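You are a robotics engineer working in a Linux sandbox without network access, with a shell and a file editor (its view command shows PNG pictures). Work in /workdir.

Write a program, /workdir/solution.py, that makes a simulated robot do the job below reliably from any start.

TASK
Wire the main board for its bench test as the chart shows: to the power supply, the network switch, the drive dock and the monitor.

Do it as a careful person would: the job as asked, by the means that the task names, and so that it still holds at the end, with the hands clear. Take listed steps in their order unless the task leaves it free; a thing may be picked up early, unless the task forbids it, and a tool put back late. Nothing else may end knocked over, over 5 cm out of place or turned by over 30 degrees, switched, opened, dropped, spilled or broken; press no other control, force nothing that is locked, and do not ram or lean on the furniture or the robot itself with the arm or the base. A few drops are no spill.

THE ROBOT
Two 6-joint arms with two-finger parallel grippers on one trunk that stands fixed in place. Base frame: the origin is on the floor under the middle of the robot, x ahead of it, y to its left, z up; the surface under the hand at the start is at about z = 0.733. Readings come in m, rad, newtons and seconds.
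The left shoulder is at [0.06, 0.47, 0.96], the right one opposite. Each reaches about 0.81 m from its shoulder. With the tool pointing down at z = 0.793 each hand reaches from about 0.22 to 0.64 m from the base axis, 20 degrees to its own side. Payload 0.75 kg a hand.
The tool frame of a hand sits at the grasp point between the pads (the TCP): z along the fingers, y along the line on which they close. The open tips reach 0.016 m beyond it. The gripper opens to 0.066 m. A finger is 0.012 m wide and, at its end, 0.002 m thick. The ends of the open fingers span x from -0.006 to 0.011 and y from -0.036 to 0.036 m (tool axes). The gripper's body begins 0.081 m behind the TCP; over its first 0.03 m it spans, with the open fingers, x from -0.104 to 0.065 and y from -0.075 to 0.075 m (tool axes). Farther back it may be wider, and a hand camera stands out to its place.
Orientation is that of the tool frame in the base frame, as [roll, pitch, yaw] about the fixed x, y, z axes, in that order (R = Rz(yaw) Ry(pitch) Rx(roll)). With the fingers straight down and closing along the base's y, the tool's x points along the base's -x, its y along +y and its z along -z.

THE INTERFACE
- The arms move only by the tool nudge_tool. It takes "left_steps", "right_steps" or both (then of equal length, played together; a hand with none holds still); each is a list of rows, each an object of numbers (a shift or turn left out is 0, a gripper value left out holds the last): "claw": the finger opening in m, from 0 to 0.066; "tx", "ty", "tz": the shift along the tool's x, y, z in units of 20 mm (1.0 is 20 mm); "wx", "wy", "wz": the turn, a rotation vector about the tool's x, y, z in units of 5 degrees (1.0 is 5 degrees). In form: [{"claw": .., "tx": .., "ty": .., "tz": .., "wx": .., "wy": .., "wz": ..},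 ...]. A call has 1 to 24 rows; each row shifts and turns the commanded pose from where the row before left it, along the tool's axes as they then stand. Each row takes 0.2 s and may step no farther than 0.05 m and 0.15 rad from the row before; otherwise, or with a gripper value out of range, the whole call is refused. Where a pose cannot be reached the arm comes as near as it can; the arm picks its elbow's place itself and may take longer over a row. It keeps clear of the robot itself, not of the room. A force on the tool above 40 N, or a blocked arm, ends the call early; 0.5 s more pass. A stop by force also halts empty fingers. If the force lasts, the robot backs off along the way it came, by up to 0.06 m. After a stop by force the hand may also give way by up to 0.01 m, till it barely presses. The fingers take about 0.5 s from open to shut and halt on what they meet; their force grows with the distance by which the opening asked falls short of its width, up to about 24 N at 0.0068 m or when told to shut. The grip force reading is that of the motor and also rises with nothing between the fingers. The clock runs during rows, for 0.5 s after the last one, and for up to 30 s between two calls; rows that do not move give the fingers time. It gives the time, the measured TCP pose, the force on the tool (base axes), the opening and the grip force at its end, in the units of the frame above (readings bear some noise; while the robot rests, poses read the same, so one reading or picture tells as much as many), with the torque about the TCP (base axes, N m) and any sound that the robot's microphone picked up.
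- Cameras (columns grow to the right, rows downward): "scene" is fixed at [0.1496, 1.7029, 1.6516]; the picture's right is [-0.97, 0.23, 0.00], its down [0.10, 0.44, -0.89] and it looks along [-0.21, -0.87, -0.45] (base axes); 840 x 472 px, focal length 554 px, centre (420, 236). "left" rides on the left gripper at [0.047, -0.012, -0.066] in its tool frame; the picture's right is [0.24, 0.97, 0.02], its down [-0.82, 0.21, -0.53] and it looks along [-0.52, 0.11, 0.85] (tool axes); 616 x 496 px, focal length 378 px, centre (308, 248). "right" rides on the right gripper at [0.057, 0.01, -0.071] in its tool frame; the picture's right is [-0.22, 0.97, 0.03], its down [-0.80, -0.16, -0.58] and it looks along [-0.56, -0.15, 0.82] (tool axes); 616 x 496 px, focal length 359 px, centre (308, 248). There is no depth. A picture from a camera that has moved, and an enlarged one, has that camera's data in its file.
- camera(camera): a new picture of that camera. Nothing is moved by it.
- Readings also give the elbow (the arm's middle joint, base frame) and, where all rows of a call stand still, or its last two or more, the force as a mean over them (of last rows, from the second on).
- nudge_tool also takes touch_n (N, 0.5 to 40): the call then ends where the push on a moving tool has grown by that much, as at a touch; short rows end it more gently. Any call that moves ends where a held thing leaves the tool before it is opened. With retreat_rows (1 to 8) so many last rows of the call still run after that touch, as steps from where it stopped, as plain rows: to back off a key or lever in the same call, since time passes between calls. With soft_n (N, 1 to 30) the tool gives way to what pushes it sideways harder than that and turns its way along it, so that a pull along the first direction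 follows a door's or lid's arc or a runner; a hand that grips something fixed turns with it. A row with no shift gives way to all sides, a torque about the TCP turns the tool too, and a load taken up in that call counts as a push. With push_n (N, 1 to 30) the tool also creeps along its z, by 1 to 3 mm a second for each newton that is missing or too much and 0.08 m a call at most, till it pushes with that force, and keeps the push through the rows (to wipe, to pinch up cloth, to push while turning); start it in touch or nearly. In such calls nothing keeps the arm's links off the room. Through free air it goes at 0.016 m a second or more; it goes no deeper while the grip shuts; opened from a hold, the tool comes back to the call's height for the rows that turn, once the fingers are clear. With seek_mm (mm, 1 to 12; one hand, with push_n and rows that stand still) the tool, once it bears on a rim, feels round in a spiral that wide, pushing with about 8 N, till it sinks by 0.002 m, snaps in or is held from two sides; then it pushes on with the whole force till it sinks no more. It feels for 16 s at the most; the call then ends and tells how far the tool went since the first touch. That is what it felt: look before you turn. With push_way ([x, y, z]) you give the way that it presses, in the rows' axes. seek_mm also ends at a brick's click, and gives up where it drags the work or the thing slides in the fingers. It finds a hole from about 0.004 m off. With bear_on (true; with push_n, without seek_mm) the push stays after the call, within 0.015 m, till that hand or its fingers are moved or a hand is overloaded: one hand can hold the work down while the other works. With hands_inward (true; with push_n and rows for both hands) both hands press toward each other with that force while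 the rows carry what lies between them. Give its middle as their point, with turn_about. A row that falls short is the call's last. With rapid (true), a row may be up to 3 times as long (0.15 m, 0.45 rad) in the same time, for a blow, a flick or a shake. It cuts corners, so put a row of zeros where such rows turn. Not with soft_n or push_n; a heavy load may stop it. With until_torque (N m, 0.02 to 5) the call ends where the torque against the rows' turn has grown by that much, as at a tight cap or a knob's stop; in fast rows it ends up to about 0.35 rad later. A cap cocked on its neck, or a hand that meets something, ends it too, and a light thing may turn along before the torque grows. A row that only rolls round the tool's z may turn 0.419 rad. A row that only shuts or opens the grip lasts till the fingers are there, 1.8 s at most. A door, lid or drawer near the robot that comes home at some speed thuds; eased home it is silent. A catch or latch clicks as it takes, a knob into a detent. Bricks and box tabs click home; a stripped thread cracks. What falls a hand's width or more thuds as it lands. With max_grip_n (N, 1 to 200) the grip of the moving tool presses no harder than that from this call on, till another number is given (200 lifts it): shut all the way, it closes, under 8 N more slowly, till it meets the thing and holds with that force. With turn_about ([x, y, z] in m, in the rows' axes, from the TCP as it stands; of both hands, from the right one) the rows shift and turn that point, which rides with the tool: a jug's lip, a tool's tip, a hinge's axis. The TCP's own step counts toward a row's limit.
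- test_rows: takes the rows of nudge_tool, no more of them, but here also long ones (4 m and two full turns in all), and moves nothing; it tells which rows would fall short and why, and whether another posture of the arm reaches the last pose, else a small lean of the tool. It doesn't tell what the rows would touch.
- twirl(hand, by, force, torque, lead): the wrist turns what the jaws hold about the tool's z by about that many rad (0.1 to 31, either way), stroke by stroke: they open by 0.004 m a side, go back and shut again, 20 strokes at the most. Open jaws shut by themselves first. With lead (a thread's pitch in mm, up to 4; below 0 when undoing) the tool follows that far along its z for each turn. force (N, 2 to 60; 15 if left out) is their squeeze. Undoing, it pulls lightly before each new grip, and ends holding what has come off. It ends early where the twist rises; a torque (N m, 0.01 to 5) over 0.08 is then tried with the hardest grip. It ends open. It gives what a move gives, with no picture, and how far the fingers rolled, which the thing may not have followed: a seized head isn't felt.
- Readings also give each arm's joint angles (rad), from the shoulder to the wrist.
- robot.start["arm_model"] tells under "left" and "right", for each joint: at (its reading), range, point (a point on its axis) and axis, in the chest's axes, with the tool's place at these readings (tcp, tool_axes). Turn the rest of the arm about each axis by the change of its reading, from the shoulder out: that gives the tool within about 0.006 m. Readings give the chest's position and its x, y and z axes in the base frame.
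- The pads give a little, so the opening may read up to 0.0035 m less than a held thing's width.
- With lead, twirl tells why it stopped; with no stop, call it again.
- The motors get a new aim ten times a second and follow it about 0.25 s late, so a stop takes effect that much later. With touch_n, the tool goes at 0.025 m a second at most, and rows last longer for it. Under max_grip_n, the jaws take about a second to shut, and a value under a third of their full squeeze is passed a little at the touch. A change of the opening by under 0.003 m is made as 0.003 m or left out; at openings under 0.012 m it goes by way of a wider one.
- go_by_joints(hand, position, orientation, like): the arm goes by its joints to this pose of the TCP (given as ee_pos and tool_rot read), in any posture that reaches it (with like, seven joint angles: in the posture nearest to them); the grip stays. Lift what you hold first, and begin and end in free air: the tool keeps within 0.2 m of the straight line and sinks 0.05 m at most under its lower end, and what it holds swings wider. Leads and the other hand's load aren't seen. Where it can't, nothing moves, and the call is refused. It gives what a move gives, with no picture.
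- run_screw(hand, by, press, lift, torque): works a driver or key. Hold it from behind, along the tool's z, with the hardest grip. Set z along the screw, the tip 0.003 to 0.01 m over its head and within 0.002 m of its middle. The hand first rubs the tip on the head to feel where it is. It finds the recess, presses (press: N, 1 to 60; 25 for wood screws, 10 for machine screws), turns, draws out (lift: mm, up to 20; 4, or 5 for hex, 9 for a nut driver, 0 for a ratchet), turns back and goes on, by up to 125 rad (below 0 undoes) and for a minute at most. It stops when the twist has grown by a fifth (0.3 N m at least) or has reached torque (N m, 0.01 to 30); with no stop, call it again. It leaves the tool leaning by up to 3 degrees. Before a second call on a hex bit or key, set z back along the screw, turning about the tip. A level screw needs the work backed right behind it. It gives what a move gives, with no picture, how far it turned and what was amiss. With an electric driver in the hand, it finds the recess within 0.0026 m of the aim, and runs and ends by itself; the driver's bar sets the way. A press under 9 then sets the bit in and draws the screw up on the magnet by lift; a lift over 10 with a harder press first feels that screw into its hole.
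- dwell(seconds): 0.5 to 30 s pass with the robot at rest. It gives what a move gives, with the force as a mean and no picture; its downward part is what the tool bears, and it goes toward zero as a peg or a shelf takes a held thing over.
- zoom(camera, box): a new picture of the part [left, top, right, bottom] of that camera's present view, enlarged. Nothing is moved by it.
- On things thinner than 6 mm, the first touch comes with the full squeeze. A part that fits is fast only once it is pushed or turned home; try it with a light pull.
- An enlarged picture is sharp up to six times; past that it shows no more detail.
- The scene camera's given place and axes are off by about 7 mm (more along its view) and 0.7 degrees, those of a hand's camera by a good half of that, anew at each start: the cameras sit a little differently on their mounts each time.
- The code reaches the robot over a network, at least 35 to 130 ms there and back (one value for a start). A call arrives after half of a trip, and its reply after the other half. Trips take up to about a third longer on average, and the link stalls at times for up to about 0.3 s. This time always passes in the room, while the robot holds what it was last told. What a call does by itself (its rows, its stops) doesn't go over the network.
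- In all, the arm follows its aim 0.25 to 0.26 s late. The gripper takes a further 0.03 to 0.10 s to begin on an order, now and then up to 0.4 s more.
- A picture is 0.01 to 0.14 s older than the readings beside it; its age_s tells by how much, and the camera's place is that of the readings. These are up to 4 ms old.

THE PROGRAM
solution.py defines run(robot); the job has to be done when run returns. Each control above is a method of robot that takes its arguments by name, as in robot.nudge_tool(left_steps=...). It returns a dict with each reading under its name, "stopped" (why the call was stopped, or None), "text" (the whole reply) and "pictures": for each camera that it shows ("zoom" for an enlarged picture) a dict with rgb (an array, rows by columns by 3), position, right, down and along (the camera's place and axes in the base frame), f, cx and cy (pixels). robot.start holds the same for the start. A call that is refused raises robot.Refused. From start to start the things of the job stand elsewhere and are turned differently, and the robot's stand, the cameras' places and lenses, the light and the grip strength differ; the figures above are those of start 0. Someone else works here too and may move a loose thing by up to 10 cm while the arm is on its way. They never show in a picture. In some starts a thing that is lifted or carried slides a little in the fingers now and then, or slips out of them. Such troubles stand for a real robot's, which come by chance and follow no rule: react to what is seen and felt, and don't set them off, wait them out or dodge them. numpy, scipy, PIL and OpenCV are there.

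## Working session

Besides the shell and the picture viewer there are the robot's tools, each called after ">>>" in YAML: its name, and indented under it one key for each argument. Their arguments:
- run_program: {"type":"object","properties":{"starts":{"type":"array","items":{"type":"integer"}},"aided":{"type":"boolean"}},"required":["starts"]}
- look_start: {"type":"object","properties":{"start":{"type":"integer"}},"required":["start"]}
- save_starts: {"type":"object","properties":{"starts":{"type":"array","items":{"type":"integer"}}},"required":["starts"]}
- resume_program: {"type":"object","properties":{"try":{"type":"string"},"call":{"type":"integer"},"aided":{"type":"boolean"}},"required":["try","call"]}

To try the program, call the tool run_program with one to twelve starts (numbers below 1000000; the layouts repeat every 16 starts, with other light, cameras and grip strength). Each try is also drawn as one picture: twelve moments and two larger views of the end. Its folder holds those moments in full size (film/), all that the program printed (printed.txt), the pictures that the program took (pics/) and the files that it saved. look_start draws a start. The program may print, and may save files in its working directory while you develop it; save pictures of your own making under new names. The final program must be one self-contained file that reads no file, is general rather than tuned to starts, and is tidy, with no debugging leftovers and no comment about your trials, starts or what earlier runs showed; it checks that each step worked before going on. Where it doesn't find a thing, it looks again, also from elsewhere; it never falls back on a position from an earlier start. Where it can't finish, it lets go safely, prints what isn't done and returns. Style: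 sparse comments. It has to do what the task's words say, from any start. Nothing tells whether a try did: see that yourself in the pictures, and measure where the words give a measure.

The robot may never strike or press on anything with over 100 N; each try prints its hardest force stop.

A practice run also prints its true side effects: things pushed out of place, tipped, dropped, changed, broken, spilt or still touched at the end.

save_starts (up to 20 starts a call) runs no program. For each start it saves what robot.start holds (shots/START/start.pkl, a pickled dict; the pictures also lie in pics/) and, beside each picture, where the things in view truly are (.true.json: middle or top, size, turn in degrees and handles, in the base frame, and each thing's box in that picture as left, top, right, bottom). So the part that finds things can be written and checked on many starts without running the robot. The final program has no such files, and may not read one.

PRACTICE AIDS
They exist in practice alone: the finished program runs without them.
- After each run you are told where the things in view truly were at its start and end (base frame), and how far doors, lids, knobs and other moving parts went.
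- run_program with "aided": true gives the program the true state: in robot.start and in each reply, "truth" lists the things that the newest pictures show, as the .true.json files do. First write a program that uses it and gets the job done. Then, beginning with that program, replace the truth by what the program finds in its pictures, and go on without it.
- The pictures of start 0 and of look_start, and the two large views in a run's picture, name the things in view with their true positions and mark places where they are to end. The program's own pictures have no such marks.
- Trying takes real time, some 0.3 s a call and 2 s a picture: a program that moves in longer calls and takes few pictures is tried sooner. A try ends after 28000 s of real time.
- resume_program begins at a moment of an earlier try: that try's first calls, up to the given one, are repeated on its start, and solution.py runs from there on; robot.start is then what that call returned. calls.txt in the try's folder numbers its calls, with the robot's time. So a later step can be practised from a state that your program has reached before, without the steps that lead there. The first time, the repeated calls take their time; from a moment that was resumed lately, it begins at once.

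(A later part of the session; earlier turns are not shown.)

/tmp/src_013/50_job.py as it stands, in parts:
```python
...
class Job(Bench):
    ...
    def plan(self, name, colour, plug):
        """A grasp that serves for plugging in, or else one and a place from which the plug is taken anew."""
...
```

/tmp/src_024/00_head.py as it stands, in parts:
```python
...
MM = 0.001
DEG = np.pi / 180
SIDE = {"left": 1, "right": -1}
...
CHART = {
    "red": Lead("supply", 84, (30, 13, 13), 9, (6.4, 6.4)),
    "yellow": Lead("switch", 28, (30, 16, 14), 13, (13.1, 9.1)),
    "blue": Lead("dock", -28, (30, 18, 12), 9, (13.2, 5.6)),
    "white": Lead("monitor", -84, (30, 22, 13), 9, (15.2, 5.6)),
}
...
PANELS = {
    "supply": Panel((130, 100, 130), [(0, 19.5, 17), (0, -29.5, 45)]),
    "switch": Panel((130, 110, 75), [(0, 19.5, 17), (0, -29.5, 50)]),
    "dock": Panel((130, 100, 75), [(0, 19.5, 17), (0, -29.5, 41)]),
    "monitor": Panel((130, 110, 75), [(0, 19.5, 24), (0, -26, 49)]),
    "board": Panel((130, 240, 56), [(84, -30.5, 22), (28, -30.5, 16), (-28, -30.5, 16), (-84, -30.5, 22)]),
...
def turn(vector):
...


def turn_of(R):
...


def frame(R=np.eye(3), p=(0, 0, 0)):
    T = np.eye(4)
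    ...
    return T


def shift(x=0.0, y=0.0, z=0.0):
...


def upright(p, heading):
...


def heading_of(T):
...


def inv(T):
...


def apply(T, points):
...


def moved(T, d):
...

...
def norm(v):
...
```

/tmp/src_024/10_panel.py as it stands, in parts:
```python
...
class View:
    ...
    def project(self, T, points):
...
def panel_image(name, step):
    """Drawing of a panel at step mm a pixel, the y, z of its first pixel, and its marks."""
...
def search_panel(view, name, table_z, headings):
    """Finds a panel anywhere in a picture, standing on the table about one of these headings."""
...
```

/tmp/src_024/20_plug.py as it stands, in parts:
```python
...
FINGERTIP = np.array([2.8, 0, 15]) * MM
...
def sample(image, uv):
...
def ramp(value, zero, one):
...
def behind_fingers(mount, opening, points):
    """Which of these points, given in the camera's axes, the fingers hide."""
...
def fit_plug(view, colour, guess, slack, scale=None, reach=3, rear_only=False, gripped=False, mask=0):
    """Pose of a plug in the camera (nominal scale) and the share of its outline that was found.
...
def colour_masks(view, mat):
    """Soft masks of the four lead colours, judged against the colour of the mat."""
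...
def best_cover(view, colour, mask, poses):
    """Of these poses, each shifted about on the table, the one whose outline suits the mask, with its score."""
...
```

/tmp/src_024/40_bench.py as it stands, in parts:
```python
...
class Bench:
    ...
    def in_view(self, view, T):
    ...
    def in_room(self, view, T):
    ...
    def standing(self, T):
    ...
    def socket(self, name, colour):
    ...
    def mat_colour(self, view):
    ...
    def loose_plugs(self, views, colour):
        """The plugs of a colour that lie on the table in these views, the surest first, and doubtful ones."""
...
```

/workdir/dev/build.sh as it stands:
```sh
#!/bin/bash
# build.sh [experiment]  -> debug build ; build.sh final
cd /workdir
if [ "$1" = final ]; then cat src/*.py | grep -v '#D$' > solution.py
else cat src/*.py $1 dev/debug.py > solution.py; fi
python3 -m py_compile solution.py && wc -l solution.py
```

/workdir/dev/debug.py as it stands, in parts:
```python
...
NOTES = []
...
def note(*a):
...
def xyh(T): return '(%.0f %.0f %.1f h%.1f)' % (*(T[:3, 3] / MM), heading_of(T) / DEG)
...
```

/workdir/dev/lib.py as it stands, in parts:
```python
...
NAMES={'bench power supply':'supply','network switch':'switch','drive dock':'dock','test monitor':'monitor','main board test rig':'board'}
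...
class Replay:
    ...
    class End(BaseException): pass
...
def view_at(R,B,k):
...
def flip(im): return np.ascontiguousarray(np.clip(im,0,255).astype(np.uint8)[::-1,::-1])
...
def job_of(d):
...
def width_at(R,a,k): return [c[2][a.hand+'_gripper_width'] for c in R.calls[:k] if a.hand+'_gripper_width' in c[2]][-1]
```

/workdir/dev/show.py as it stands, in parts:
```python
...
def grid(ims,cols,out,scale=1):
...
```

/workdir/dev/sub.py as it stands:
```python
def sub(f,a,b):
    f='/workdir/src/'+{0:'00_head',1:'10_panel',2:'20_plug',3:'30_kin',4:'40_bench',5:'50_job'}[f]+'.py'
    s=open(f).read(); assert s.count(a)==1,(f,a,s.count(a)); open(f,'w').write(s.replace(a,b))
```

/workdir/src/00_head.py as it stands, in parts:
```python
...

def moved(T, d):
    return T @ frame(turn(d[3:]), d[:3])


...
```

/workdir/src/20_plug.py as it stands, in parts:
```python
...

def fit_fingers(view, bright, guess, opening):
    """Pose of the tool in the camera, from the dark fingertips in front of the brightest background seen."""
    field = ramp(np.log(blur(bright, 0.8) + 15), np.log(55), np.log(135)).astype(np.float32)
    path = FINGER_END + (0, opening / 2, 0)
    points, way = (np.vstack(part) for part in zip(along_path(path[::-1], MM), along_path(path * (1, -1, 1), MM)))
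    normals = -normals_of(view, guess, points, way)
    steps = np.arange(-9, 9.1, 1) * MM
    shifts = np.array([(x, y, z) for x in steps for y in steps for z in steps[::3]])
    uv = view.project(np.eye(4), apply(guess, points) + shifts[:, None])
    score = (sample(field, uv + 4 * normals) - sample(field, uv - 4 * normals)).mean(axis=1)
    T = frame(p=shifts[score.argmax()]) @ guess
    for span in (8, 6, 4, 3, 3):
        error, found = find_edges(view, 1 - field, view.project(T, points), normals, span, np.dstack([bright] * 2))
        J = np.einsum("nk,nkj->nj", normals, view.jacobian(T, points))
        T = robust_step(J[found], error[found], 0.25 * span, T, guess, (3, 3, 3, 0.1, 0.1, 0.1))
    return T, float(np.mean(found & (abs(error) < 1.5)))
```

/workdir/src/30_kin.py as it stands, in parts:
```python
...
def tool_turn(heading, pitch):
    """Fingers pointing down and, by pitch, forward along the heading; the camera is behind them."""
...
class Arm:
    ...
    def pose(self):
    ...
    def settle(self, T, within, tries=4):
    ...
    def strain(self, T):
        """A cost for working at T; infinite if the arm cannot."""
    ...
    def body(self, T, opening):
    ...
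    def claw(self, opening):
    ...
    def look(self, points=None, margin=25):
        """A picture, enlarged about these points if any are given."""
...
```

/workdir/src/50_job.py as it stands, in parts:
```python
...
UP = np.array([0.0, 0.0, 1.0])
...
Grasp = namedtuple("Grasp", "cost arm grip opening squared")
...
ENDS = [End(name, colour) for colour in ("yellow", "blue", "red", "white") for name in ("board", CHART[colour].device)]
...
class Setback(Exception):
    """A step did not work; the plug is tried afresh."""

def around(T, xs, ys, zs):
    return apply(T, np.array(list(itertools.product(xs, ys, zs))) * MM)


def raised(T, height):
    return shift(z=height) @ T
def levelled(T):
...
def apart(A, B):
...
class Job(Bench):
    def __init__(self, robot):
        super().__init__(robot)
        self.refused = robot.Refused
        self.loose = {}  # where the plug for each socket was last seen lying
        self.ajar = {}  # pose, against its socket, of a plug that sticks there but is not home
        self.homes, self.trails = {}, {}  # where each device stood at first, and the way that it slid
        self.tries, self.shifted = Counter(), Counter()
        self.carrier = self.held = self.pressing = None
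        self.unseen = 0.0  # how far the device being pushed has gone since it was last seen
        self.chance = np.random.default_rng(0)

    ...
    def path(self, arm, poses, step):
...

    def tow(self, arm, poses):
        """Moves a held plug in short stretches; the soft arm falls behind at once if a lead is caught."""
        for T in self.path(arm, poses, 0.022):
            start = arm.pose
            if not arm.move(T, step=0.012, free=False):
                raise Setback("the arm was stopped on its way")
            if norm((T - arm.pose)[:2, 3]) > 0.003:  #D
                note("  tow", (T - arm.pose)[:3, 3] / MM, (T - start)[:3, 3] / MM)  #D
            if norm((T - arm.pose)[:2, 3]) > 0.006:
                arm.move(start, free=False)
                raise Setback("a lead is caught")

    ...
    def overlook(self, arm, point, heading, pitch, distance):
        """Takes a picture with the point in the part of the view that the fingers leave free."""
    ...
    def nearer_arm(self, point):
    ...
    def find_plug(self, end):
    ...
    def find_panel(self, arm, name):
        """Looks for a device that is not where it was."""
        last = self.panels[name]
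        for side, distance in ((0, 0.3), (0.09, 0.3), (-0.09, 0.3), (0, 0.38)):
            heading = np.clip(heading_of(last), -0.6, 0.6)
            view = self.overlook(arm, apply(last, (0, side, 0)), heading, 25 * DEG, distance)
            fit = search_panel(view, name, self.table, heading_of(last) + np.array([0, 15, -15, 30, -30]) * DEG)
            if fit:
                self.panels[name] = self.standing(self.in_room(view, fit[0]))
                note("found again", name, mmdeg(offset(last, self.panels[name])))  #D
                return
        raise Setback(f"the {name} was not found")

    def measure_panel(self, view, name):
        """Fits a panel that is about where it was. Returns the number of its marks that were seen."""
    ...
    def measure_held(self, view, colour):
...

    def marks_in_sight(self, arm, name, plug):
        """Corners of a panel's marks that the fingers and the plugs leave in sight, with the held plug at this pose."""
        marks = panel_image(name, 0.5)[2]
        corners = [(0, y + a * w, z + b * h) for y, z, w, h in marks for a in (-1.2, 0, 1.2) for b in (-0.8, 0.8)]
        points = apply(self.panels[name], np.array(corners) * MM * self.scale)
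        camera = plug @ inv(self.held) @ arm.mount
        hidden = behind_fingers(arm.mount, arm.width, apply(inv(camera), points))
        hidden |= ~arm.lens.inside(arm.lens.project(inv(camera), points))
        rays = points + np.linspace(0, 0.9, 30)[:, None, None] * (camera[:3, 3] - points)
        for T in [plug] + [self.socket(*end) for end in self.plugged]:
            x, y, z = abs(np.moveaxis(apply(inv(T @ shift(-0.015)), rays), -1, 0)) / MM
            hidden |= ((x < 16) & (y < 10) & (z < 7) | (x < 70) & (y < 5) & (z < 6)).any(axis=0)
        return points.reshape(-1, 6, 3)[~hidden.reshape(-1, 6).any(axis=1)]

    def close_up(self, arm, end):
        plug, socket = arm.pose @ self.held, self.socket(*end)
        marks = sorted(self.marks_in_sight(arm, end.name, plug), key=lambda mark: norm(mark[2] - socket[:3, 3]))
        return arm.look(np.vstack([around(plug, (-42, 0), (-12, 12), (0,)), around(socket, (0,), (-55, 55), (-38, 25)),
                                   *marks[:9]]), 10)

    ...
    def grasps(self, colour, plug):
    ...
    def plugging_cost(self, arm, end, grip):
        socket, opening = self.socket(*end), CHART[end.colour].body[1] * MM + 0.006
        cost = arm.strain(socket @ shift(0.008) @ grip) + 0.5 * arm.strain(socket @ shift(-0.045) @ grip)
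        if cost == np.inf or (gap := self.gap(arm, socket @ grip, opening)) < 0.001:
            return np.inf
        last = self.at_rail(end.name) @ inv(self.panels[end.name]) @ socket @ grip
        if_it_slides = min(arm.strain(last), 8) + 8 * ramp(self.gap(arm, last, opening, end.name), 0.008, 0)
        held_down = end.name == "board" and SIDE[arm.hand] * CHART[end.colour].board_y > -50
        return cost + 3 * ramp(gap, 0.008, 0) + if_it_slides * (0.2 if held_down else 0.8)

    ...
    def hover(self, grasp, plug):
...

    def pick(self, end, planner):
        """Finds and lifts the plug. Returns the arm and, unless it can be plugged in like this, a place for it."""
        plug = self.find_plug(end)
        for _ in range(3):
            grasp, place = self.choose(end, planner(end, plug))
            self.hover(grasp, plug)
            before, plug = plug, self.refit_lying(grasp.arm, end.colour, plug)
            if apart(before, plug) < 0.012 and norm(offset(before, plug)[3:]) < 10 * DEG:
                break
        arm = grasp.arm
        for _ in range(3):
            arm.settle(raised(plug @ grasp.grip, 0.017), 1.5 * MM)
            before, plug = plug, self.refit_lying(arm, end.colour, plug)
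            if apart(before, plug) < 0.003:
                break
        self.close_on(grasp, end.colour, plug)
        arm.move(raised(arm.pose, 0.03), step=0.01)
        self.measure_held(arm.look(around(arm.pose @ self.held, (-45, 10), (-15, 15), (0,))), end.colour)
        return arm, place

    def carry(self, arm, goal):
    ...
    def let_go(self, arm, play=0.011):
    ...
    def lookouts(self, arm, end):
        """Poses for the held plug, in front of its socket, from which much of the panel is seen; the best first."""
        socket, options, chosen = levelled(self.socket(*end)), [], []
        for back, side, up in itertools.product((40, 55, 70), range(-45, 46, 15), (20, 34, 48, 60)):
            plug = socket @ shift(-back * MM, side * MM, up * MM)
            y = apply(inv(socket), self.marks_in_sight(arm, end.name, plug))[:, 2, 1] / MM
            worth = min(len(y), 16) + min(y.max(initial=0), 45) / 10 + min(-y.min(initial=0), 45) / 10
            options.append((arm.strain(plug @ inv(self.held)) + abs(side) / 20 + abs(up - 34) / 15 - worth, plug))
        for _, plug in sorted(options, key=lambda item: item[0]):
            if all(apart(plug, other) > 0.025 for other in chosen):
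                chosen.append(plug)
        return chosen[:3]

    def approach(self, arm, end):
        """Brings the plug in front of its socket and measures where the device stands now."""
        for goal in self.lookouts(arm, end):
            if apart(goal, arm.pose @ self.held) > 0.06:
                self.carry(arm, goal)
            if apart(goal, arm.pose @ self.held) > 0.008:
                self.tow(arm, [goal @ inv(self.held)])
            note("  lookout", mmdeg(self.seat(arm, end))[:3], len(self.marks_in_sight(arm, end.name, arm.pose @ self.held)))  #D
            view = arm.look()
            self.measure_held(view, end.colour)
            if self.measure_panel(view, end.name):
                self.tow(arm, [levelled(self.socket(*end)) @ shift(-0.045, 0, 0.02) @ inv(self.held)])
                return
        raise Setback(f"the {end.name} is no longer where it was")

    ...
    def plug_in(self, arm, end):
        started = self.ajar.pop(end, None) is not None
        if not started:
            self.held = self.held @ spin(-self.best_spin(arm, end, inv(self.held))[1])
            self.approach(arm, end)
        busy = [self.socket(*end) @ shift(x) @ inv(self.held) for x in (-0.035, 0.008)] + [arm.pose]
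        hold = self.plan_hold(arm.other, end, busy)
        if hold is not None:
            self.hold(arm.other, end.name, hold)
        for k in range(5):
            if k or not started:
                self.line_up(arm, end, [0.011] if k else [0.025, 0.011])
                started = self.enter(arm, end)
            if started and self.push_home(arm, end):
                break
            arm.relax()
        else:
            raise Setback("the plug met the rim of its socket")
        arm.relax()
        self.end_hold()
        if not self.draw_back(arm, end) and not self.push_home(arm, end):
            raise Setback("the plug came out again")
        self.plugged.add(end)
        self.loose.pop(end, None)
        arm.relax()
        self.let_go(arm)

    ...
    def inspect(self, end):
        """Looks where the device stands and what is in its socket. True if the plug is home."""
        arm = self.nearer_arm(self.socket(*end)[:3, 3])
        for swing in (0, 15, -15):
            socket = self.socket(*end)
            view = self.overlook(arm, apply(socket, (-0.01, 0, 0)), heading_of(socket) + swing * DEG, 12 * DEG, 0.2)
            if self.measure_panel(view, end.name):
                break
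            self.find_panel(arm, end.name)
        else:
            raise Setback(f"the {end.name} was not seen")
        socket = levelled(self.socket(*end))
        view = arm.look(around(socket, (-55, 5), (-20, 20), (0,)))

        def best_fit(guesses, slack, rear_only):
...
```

```bash
cd /workdir && grep -n "camera\|zoom" runs/024_start34/calls.txt | awk -F: '$1>500 && $1<530' | cut -d: -f1 | tr '\n' ' '; echo; grep -n "camera\|zoom" runs/024_start35/calls.txt | awk -F: '$1>824 && $1<880' | cut -d' ' -f1,4 | tr '\n' ' '; echo; grep -v "^[0-9]*   \(f\|pull\|line\|brace\)" runs/024_start38/notes.txt | awk '$1>1075' | cut -c1-120 | head -40;  awk '$1>=975 && $1<=981' runs/024_start32/notes.txt | cut -c1-150
```

```text
508 510 512 514 516 520 522 524 526 528 
825:825 zoom 833:833 camera 834:834 zoom 836:836 camera 840:840 camera 841:841 zoom 843:843 camera 845:845 camera 849:849 zoom 855:855 camera 856:856 zoom 858:858 camera 862:862 zoom 867:867 camera 868:868 zoom 870:870 camera 874:874 zoom 
1077   panel 12 [-1.  -0.8 -0.2 -0.  -0.   1.2]
1078 inspect supply red 1.00 [-1.1 -0.2 -0.  -0.  -0.   1.2]
1080 PLUGGED 8 dict_values([1, 1, 1, 1, 1, 1, 1, 1])
1080 cpu 50.94
976   lying 1.00 [ 1.3  0.3 -0.9  0.   0.5  0.2]
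978   down [-0.2  0.2 -1.1 -0.1  0.1  0.2]
979   width -1.37
981 SETBACK the plug is not seen in the fingers
```

```bash
cd /workdir && rm -f v/a.png && python3 dev/pp.py 024 3 0.75 34:508,510,516 35:834,841 32:981; grep -n "Not checked" runs/024_start*/printed.txt | cut -c1-150 | head -5
```

```text
runs/024_start34/printed.txt:1:Not checked: the yellow plug at the board, because the board was not found.
runs/024_start34/printed.txt:2:Not checked: the yellow plug at the board, because the board was not found.
runs/024_start34/printed.txt:3:Not checked: the yellow plug at the board, because the board was not found.
runs/024_start38/printed.txt:1:Not checked: the white plug at the board, because the board was not found.
```

View /workdir/v/a.png

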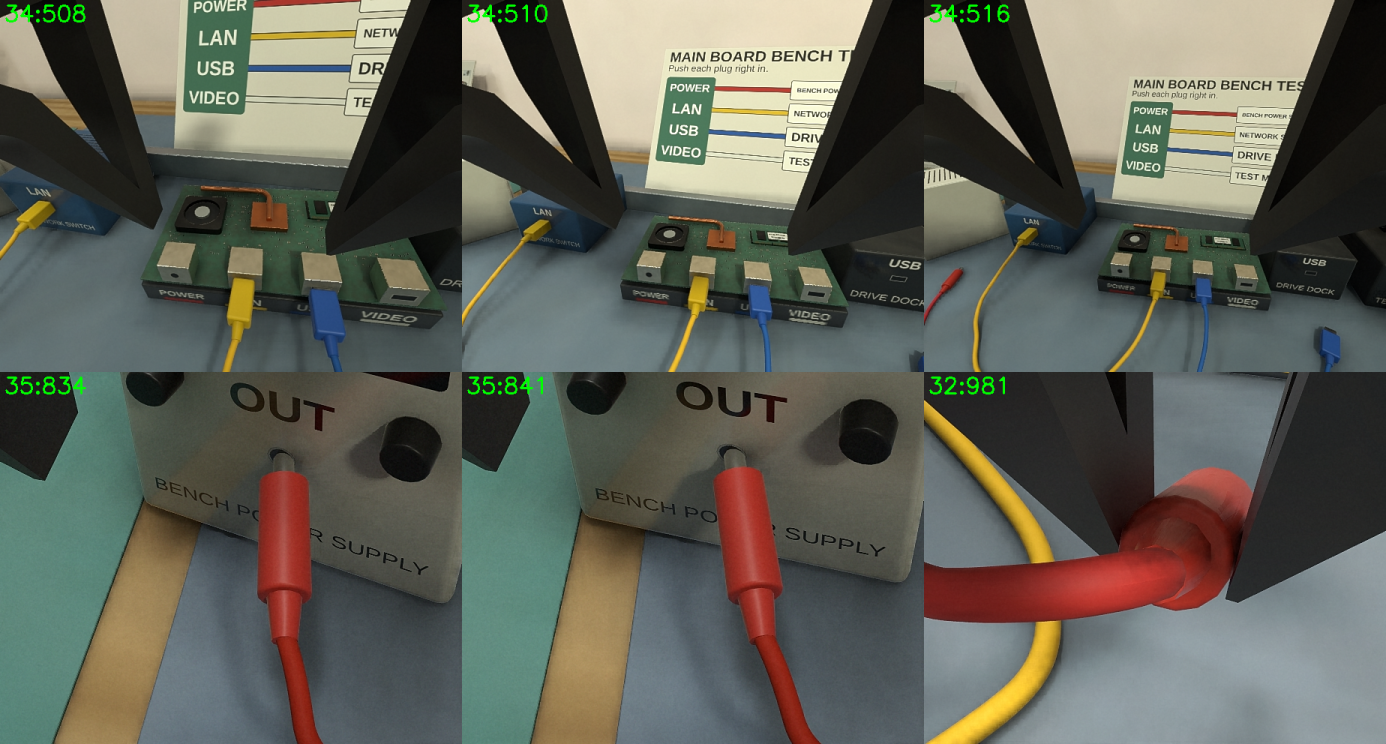

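```bash
cd /workdir/dev && cat > e.py <<'EOF'
from sub import sub
sub(1,'''def search_panel(view, name, table_z, headings):
    """Finds a panel anywhere in a picture, standing on the table about one of these headings."""''','''def search_panel(view, name, table_z, headings, share=0.55):
    """Finds a panel anywhere in a picture by this share of its marks, standing about one of these headings."""''')
sub(1,'''len(fit[1]) >= 0.55 * len(marks) and np.ptp(fit[1][:, 2]) > 0.02:''','''len(fit[1]) >= share * len(marks) and any(np.ptp(fit[1][:, 1:], axis=0) > (0.12, 0.02)):''')
sub(5,'''np.array([0, 15, -15, 30, -30]) * DEG)''','''np.array([0, 15, -15, 30, -30]) * DEG, 0.3)''')
sub(2,'''def best_cover(view, colour, mask, poses):''','''def best_cover(view, colour, mask, poses, reach=12):''')
sub(2,'''    steps = np.arange(-12, 13, 2) * MM
    shifts = np.array([(x, y, 0)''','''    steps = np.arange(-reach, reach + 1, 2) * MM
    shifts = np.array([(x, y, 0)''')
sub(5,'''        def best_fit(guesses, slack, rear_only):
            T, quality = max((fit_plug(view, end.colour, self.in_view(view, socket @ guess), slack, rear_only=rear_only)
                              for guess in guesses), key=lambda fit: fit[1])
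''','''        home = self.in_view(view, socket)

        def best_fit(guesses, slack, rear_only):
            T, quality = max((fit_plug(view, end.colour, guess, slack, rear_only=rear_only) for guess in guesses),
                             key=lambda fit: fit[1])
''')
sub(5,'''(-20, 20), (0,)))

        home =''','''(-20, 20), (0, -15)))
        home =''')
sub(5,'''best_fit([shift(x) for x in''','''best_fit([home @ shift(x) for x in''')
sub(5,'''        drooping = [frame(turn([0, -droop, swing])) @ shift(x) for x in (-0.004, -0.008) for droop in (0, 0.15, 0.3)
                    for swing in (0, 0.15, -0.15)]
        for T in (straight, best_fit(drooping, (3, 1, 1, 2, 4, 5), False)):
''','''        poses = [home @ frame(turn([0, -droop * DEG, swing * DEG])) @ shift(-x * MM) for x, droop, swing
                 in itertools.product(range(2, CHART[end.colour].tip, 2), range(0, 26, 5), range(-20, 21, 4))]
        drooping = best_cover(view, end.colour, colour_masks(view, mat)[end.colour], poses, 0)[1]
        for T in (straight, best_fit([drooping], (2, 1, 0.5, 2, 3, 3), False)):
''')
sub(5,'''        socket = levelled(self.socket(*end))
        view = arm.look(around(socket, (-55, 5)''','''        socket, mat = levelled(self.socket(*end)), self.mat_colour(view)
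        view = arm.look(around(socket, (-55, 5)''')
sub(5,'''        for arm, pitch, skew in itertools.product(self.arms, range(-10, 50, 5), (0, 15, -15, 30, -30)):''','''        pitches = range(-10, 41 if colour == "red" else 46, 5)
        for arm, pitch, skew in itertools.product(self.arms, pitches, (0, 15, -15, 30, -30)):''')
EOF
python3 e.py; grep -v "^[0-9]*   \(f\|pull\|line\|brace\)" ../runs/024_start38/notes.txt | awk '$1>1020 && $1<1065' | cut -c1-120;  grep -n "camera" ../runs/024_start38/calls.txt | awk -F: '$1>1025 && $1<1065' | cut -d: -f1 | tr '\n' ' '; awk '$1>=822 && $1<=841' ../runs/024_start35/notes.txt | cut -c1-150
```

```text
1031   ! heard: snap
1046   panel 20 [-0.4  0.1  0.4  0.1  0.1 -0. ]
1047 inspect monitor white 1.00 [ 0.   0.2  0.   0.1  0.  -0.7]
1049   panel 16 [-0.2  0.3  0.1  0.   0.1 -0.1]
1050 inspect dock blue 0.77 [-0.2  0.1 -0.  -0.  -0.  -2.5]
1062   panel 10 [-0.8  0.2 -0.2  0.   0.   0.1]
1063 inspect board blue 0.77 [-0.4  0.1 -0.  -0.  -0.  -4.3]
1046 1049 1052 1054 1056 1058 1060 1062 823   f 2 [-11  -1   4] 0.97 0 [-4.4  0.3  0.2  0.1 -0.3] dev [35.4  2.9  0.7] slip -0.06 side 0.00
825 SETBACK the supply is out of sight
828 =====  supply red
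833   panel 18 [ 0.9  0.4  1.1  0.1 -0.1 -7. ]
834 inspect supply red 0.00 [ 0.  0.  0. -0.  0. -0.]
834 inspect supply red 0.00 [-4.  0.  0. -0.  0. -0.]
836 red [('0.25', '(456 404 761.0 h7.3)')]
836 SETBACK the plug lies where it cannot be taken
836 =====  supply red
840   panel 17 [ 0.1 -0.1  0.7  0.1 -0.1  0. ]
841 inspect supply red 0.00 [ 0.  0.  0.  0. -0. -0.]
841 inspect supply red 0.00 [-4.  0.  0.  0. -0. -0.]
```

```bash
cd /workdir/dev && cat >> lib.py <<'EOF'
def true_panel(R,J,name,k):
    for j in range(k-1,-1,-1):
        for t in R.calls[j][2].get('truth') or []:
            if NAMES.get(t['name'])==name:
                return J.standing(upright(t['centre'],(t['yaw']+90)*DEG)@shift(-0.065*J.scale+0.0045*(name=='supply')))
def seen_at(R,J,k):
    a=J.arms[R.calls[k-1][1]['camera']=='right']; a.width=width_at(R,a,k); return view_at(R,J,k)
EOF
cat > t.py <<'EOF'
exec(open('lib.py').read())
for d,ks in (('024_start34',(510,512,514,516)),('024_start38',(1052,1054,1056,1058,1060))):
    R,J=job_of(d)
    for k in ks:
        v=seen_at(R,J,k); t=time.time(); fit=search_panel(v,'board',J.table,np.array([0,15,-15,30,-30])*DEG,0.3)
        print(d,k,fit and (len(fit[1]),xyh(J.in_room(v,fit[0]))),xyh(true_panel(R,J,'board',k)),'%.1fs'%(time.time()-t))
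R,J=job_of('024_start35')
for k in (833,840,855):
    J.panels['supply']=true_panel(R,J,'supply',k); v=seen_at(R,J,k)
    J.overlook=lambda *a:seen_at(R,J,k); J.arms[0].look=lambda *a:seen_at(R,J,k+1); NOTES.clear()
    print(J.inspect(End('supply','red')),NOTES)
EOF
python3 t.py
```

```text
024_start34 510 (20, '(487 -16 781.3 h6.8)') (485 -16 781.6 h7.0) 0.3s
024_start34 512 None (485 -16 781.6 h7.0) 0.3s
024_start34 514 (20, '(487 -16 781.7 h6.8)') (485 -16 781.6 h7.0) 0.3s
024_start34 516 (20, '(487 -16 781.9 h6.8)') (485 -16 781.6 h7.0) 0.3s
024_start38 1052 None (506 -34 791.0 h-4.0) 0.3s
024_start38 1054 (11, '(502 -39 791.1 h-3.8)') (506 -34 791.0 h-4.0) 0.3s
024_start38 1056 None (506 -34 791.0 h-4.0) 0.3s
024_start38 1058 None (506 -34 791.0 h-4.0) 0.4s
024_start38 1060 None (506 -34 791.0 h-4.0) 0.3s
False ['0   panel 18 [-4.6 -2.8  1.1  0.1 -0.1  0.3]', '0 inspect supply red 0.00 [ 0. -0.  0.  0. -0. -0.]', '0 inspect supply red 0.98 [ -5.4  -2.8  -1.5  -0.2 -15.2  21.1]']
False ['0   panel 17 [-4.4 -2.9  0.7  0.1 -0.1  0.3]', '0 inspect supply red 0.00 [ 0.  0.  0. -0. -0.  0.]', '0 inspect supply red 1.00 [ -6.2  -3.2  -0.9   1.9 -11.4  21.8]']
False ['0   panel 18 [-4.3 -2.8  1.   0.1 -0.1  0.3]', '0 inspect supply red 0.00 [ 0.  0.  0.  0.  0. -0.]', '0 inspect supply red 1.00 [ -5.2  -2.8  -1.7  -2.6 -15.7  21.3]']
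```

```bash
cd /workdir && rm -f v/a.png && python3 dev/pp.py 024 3 0.75 38:1052,1056,1060
```

```text
(no output)
```

View /workdir/v/a.png

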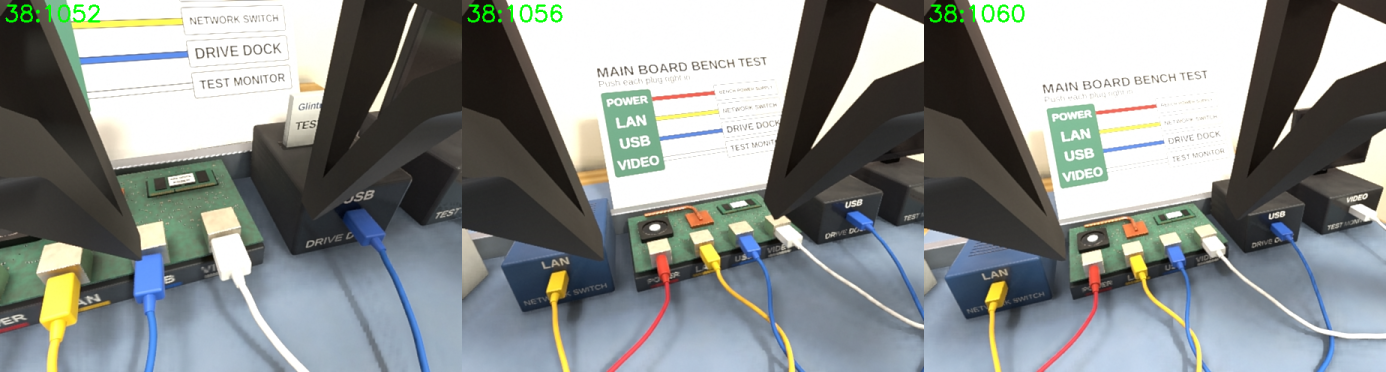

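```bash
cd /workdir/dev && cat > e.py <<'EOF'
from sub import sub
sub(5,'''        for side, distance in ((0, 0.3), (0.09, 0.3), (-0.09, 0.3), (0, 0.38)):
            heading = np.clip(heading_of(last), -0.6, 0.6)
''','''        for side, swing, distance in ((0, 0, 0.3), (0, -0.5, 0.28), (0.09, 0, 0.3), (-0.09, 0, 0.3), (0, 0, 0.38)):
            heading = np.clip(heading_of(last) + SIDE[arm.hand] * swing, -0.7, 0.7)
''')
sub(5,'''        for swing in (0, 15, -15):
            socket = self.socket(*end)
            view = self.overlook(arm, apply(socket, (-0.01, 0, 0)), heading_of(socket) + swing * DEG, 12 * DEG, 0.2)
            if self.measure_panel(view, end.name):
                break
            self.find_panel(arm, end.name)
''','''        for k, swing in enumerate(np.array([0, -22, 0, 22]) * SIDE[arm.hand] * DEG):
            if k == 2:
                self.find_panel(arm, end.name)
            socket = self.socket(*end)
            view = self.overlook(arm, apply(socket, (-0.01, 0, 0)), heading_of(socket) + swing, 12 * DEG, 0.2)
            if self.measure_panel(view, end.name):
                break
''')
# marks in planning
sub(5,'''    def marks_in_sight(self, arm, name, plug):
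        """Corners of a panel's marks that the fingers and the plugs leave in sight, with the held plug at this pose."""
        marks = panel_image(name, 0.5)[2]
''','''    def marks_in_sight(self, arm, end, plug, grip):
        """Corners of a panel's marks that the fingers and the plugs leave in sight, with the held plug at this pose."""
        marks = panel_image(end.name, 0.5)[2]
''')
sub(5,'''        points = apply(self.panels[name], np.array(corners) * MM * self.scale)
        camera = plug @ inv(self.held) @ arm.mount
        hidden = behind_fingers(arm.mount, arm.width, apply(inv(camera), points))
''','''        points = apply(self.panels[end.name], np.array(corners) * MM * self.scale)
        camera, opening = plug @ grip @ arm.mount, (CHART[end.colour].body[1] * self.scale - 1) * MM
        hidden = behind_fingers(arm.mount, opening, apply(inv(camera), points))
''')
sub(5,'''[self.socket(*end) for end in self.plugged]:''','''[self.socket(*other) for other in self.plugged]:''')
sub(5,'''        marks = sorted(self.marks_in_sight(arm, end.name, plug), key=lambda mark: norm(mark[2] - socket[:3, 3]))
''','''        marks = self.marks_in_sight(arm, end, plug, inv(self.held))
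        marks = sorted(marks, key=lambda mark: norm(mark[2] - socket[:3, 3]))
''')
sub(5,'''self.marks_in_sight(arm, end.name, plug))[:, 2, 1]''','''self.marks_in_sight(arm, end, plug, inv(self.held)))[:, 2, 1]''')
sub(5,'''self.marks_in_sight(arm, end.name, arm.pose @ self.held)''','''self.marks_in_sight(arm, end, arm.pose @ self.held, inv(self.held))''')
sub(5,'''        return cost + 3 * ramp(gap, 0.008, 0) + if_it_slides * (0.2 if held_down else 0.8)''','''        blind = ramp(len(self.marks_in_sight(arm, end, socket, grip)), 6, 2)
        return cost + 3 * ramp(gap, 0.008, 0) + 4 * blind + if_it_slides * (0.2 if held_down else 0.8)''')
sub(5,'''        started = self.ajar.pop(end, None) is not None
        if not started:
''','''        ajar = self.ajar.pop(end, None)
        started = ajar is not None and norm(turn_of(ajar)) < 6 * DEG
        if ajar is None:
''')
# drag by the cord
sub(2,'''def fit_fingers(''','''def trace_lead(view, masks, colour, plug, height):
    """Frames along the lead behind a plug, x toward the plug, each with how much other leads crowd it."""
    def cover(mask, T, xs, ys):
        return sample(mask, view.project(inv(view.pose), around(T, xs, ys, (0,)))[None]).mean()

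    others = sum(masks.values()) - masks[colour]
    T, spots = upright(apply(plug, (-0.04, 0, 0)), heading_of(plug)), []
    for _ in range(13):
        bends = [T @ upright((0, 0, 0), angle * DEG) for angle in sorted(range(-30, 31, 3), key=abs)]
        T = max(bends, key=lambda T: round(cover(masks[colour], T, (-4, -8, -12, -16), (-2, 0, 2)), 1))
        T = T @ shift(-0.009, 0, (height - T[2, 3]) / 3)
        if cover(masks[colour], T, (-4, 0, 4), (0,)) > 0.4:
            spots.append((T, cover(others, T, range(-24, 25, 2), range(-20, 21, 2))))
    return spots


def fit_fingers(''')
s=open('/workdir/src/50_job.py').read()
a='''def around(T, xs, ys, zs):
    return apply(T, np.array(list(itertools.product(xs, ys, zs))) * MM)


'''
sub(5,a,''); sub(0,'def moved(T, d):',a+'def moved(T, d):')
sub(5,'''    def pick(self, end, planner):
        """Finds and lifts the plug. Returns the arm and, unless it can be plugged in like this, a place for it."""
        plug = self.find_plug(end)
''','''    def draw_out(self, end, plug):
        """Draws a plug that is hard to get at into the open, by its lead."""
        view = self.overlook(self.nearer_arm(plug[:3, 3]), apply(plug, (-0.04, 0, 0)),
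                             np.clip(heading_of(plug), -0.7, 0.7), 0, 0.24)
        plugs = [T for T in sum(self.loose_plugs([view], end.colour), []) if apart(T, plug) < 0.05]
        plug, options = plugs[0] if plugs else plug, []
        spots = trace_lead(view, colour_masks(view, self.mat_colour(view)), end.colour, plug, self.table + 3 * MM)
        for (spot, crowded), arm, pitch in itertools.product(spots, self.arms, (-10, 5, 20)):
            R, back = tool_turn(heading_of(spot), pitch * DEG), (spot - plug)[:2, 3]
            T = frame(R, spot[:3, 3] - 2.5 * MM * UP - R @ FINGERTIP)
            goal = shift(*back * 0.06 / norm(back), 0.008) @ T
            gap = min(self.gap(arm, pose, 0.026) for pose in (T, raised(T, 0.03), goal))
            cost = arm.strain(T) + arm.strain(goal) + 60 * crowded + 25 * abs(norm(back) - 0.08)
            if gap > 0.004 and cost < np.inf:
                options.append((cost + self.chance.random(), Grasp(cost, arm, np.eye(4), 0.026, None), T, goal))
        if not options:
            raise Setback("its lead cannot be taken")
        _, grasp, T, goal = min(options, key=lambda option: option[0])
        arm = grasp.arm
        note("draw out", arm.hand, grasp.cost, xyh(plug), T[:3, 3] / MM, goal[:3, 3] / MM)  #D
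        self.hover(grasp, T)
        arm.settle(T, 1.2 * MM, 2)
        arm.claw(0.002)
        note("  cord", arm.width / MM, (arm.pose - T)[:3, 3] / MM)  #D
        try:
            if arm.width < 0.003:
                raise Setback("the fingers missed the lead")
            self.loose[end] = shift(*(goal - T)[:2, 3]) @ plug
            self.tow(arm, [raised(T, 0.008), goal], 0.01)
        finally:
            self.let_go(arm)

    def pick(self, end, planner):
        """Finds and lifts the plug. Returns the arm and, unless it can be plugged in like this, a place for it."""
        plug = self.find_plug(end)
        self.fumbles[end] += 1
        awkward = all(plan[0] > 13 for plan in planner(end, plug)) and self.grasps_are_poor(end.colour, plug)
        if self.fumbles[end] % 3 == 0 or (awkward and self.fumbles[end] % 3 == 1):
            self.draw_out(end, plug)
            plug = self.find_plug(end)
''')
sub(5,'''        awkward = all(plan[0] > 13 for plan in planner(end, plug)) and self.grasps_are_poor(end.colour, plug)
        if self.fumbles[end] % 3 == 0 or (awkward and self.fumbles[end] % 3 == 1):
''','''        best = min((grasp.cost for grasp in self.grasps(end.colour, plug)), default=np.inf)
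        if best == np.inf or self.fumbles[end] % 3 == int(best > 9):
''')
sub(5,'''        self.measure_held(arm.look(around(arm.pose @ self.held, (-45, 10), (-15, 15), (0,))), end.colour)
''','''        self.measure_held(arm.look(around(arm.pose @ self.held, (-45, 10), (-15, 15), (0,))), end.colour)
        self.fumbles[end] = 0
''')
sub(5,'''self.tries, self.shifted = Counter(), Counter()''','''self.tries, self.fumbles, self.shifted = Counter(), Counter(), Counter()''')
sub(5,'''    def tow(self, arm, poses):''','''    def tow(self, arm, poses, stretch=0.022):''')
sub(5,'''self.path(arm, poses, 0.022):''','''self.path(arm, poses, stretch):''')
EOF
python3 e.py; cat > t.py <<'EOF'
exec(open('lib.py').read())
ims=[]
for d,k,c in (('024_start32',468,'yellow'),('024_start32',478,'yellow'),('024_start35',993,'white'),('024_start35',1000,'white'),('024_start35',1007,'white'),('024_start35',836,'red')):
    R,J=job_of(d)
    for n in PANELS: J.panels[n]=true_panel(R,J,n,k)
    v=seen_at(R,J,k); P=sum(J.loose_plugs([v],c),[]); im=v.rgb.astype(np.uint8).copy()
    sp=trace_lead(v,colour_masks(v,J.mat_colour(v)),c,P[0],J.table+.003)
    for T,cr in sp:
        a,b=v.project(inv(v.pose),around(T,(0,),(-8,8),(0,))).astype(int); cv2.line(im,tuple(map(int,a)),tuple(map(int,b)),(255,0,255) if cr>.01 else (0,255,0),2)
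    ims.append(flip(im)); print(d,k,xyh(P[0]),np.round([s[1] for s in sp],2))
grid([cv2.resize(i,None,fx=.75,fy=.75) for i in ims],3,'/workdir/v/a.png')
EOF
rm -f ../v/a.png; python3 t.py
```

```text
024_start32 468 (535 57 741.5 h7.5) [0. 0. 0. 0. 0. 0. 0. 0. 0. 0. 0. 0. 0.]
024_start32 478 (536 56 741.4 h6.3) [0.   0.   0.   0.   0.   0.   0.01 0.01 0.01 0.01 0.   0.   0.  ]
024_start35 993 (507 -191 766.4 h-36.9) [0. 0. 0. 0. 0. 0. 0. 0. 0. 0.]
024_start35 1000 (507 -190 766.0 h-36.8) [0.08 0.08 0.06 0.   0.   0.   0.   0.   0.   0.   0.   0.  ]
024_start35 1007 (511 -195 759.1 h-37.7) [0.14 0.11 0.1  0.06 0.   0.   0.   0.   0.   0.   0.   0.   0.  ]
024_start35 836 (465 406 759.4 h10.9) [0.02 0.01 0.01 0.02 0.02 0.02 0.   0.  ]
```

View /workdir/v/a.png

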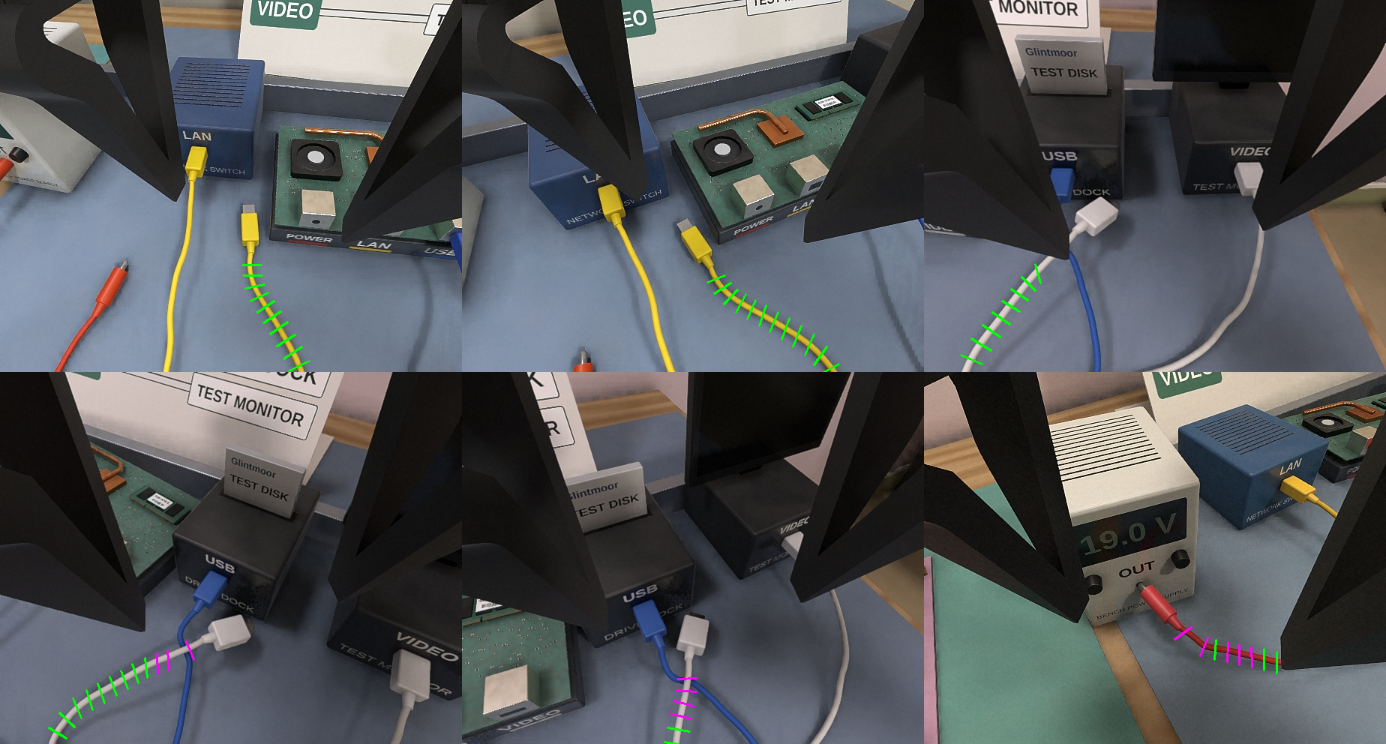

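```bash
cd /workdir && cat > dev/x3.py <<'EOF'

_init = Job.__init__
def _forced(self, robot):
    _init(self, robot)
    self.fumbles[ENDS[int(robot.start["left_ee_pos"][0] * 1e4) % 8]] = 2
Job.__init__ = _forced
EOF
dev/build.sh dev/x3.py && cd dev && time python3 plan.py 'range(2)' | cut -c1-200 | head -20
```

```text
1994 solution.py
0 3s rsu:L20/1 wmo:R20/1 ysw:L20/0 clr-bdo:R20/3>(0,-24) bbo:R20/0 ybo:R40/6 rbo:L40/3 clr-wbo:R15/3>(-25,-48) bdo:R20/0 wbo:R35/2
1 3s ybo:R40/3 bbo:R20/0 rsu:L30/0 wmo:R20/2 ysw:L20/0 rbo:L40/2 clr-wbo:R20/2>(-25,-24) bdo:R20/0 wbo:R35/1
real	0m6.929s
user	0m6.951s
sys	0m0.085s
```

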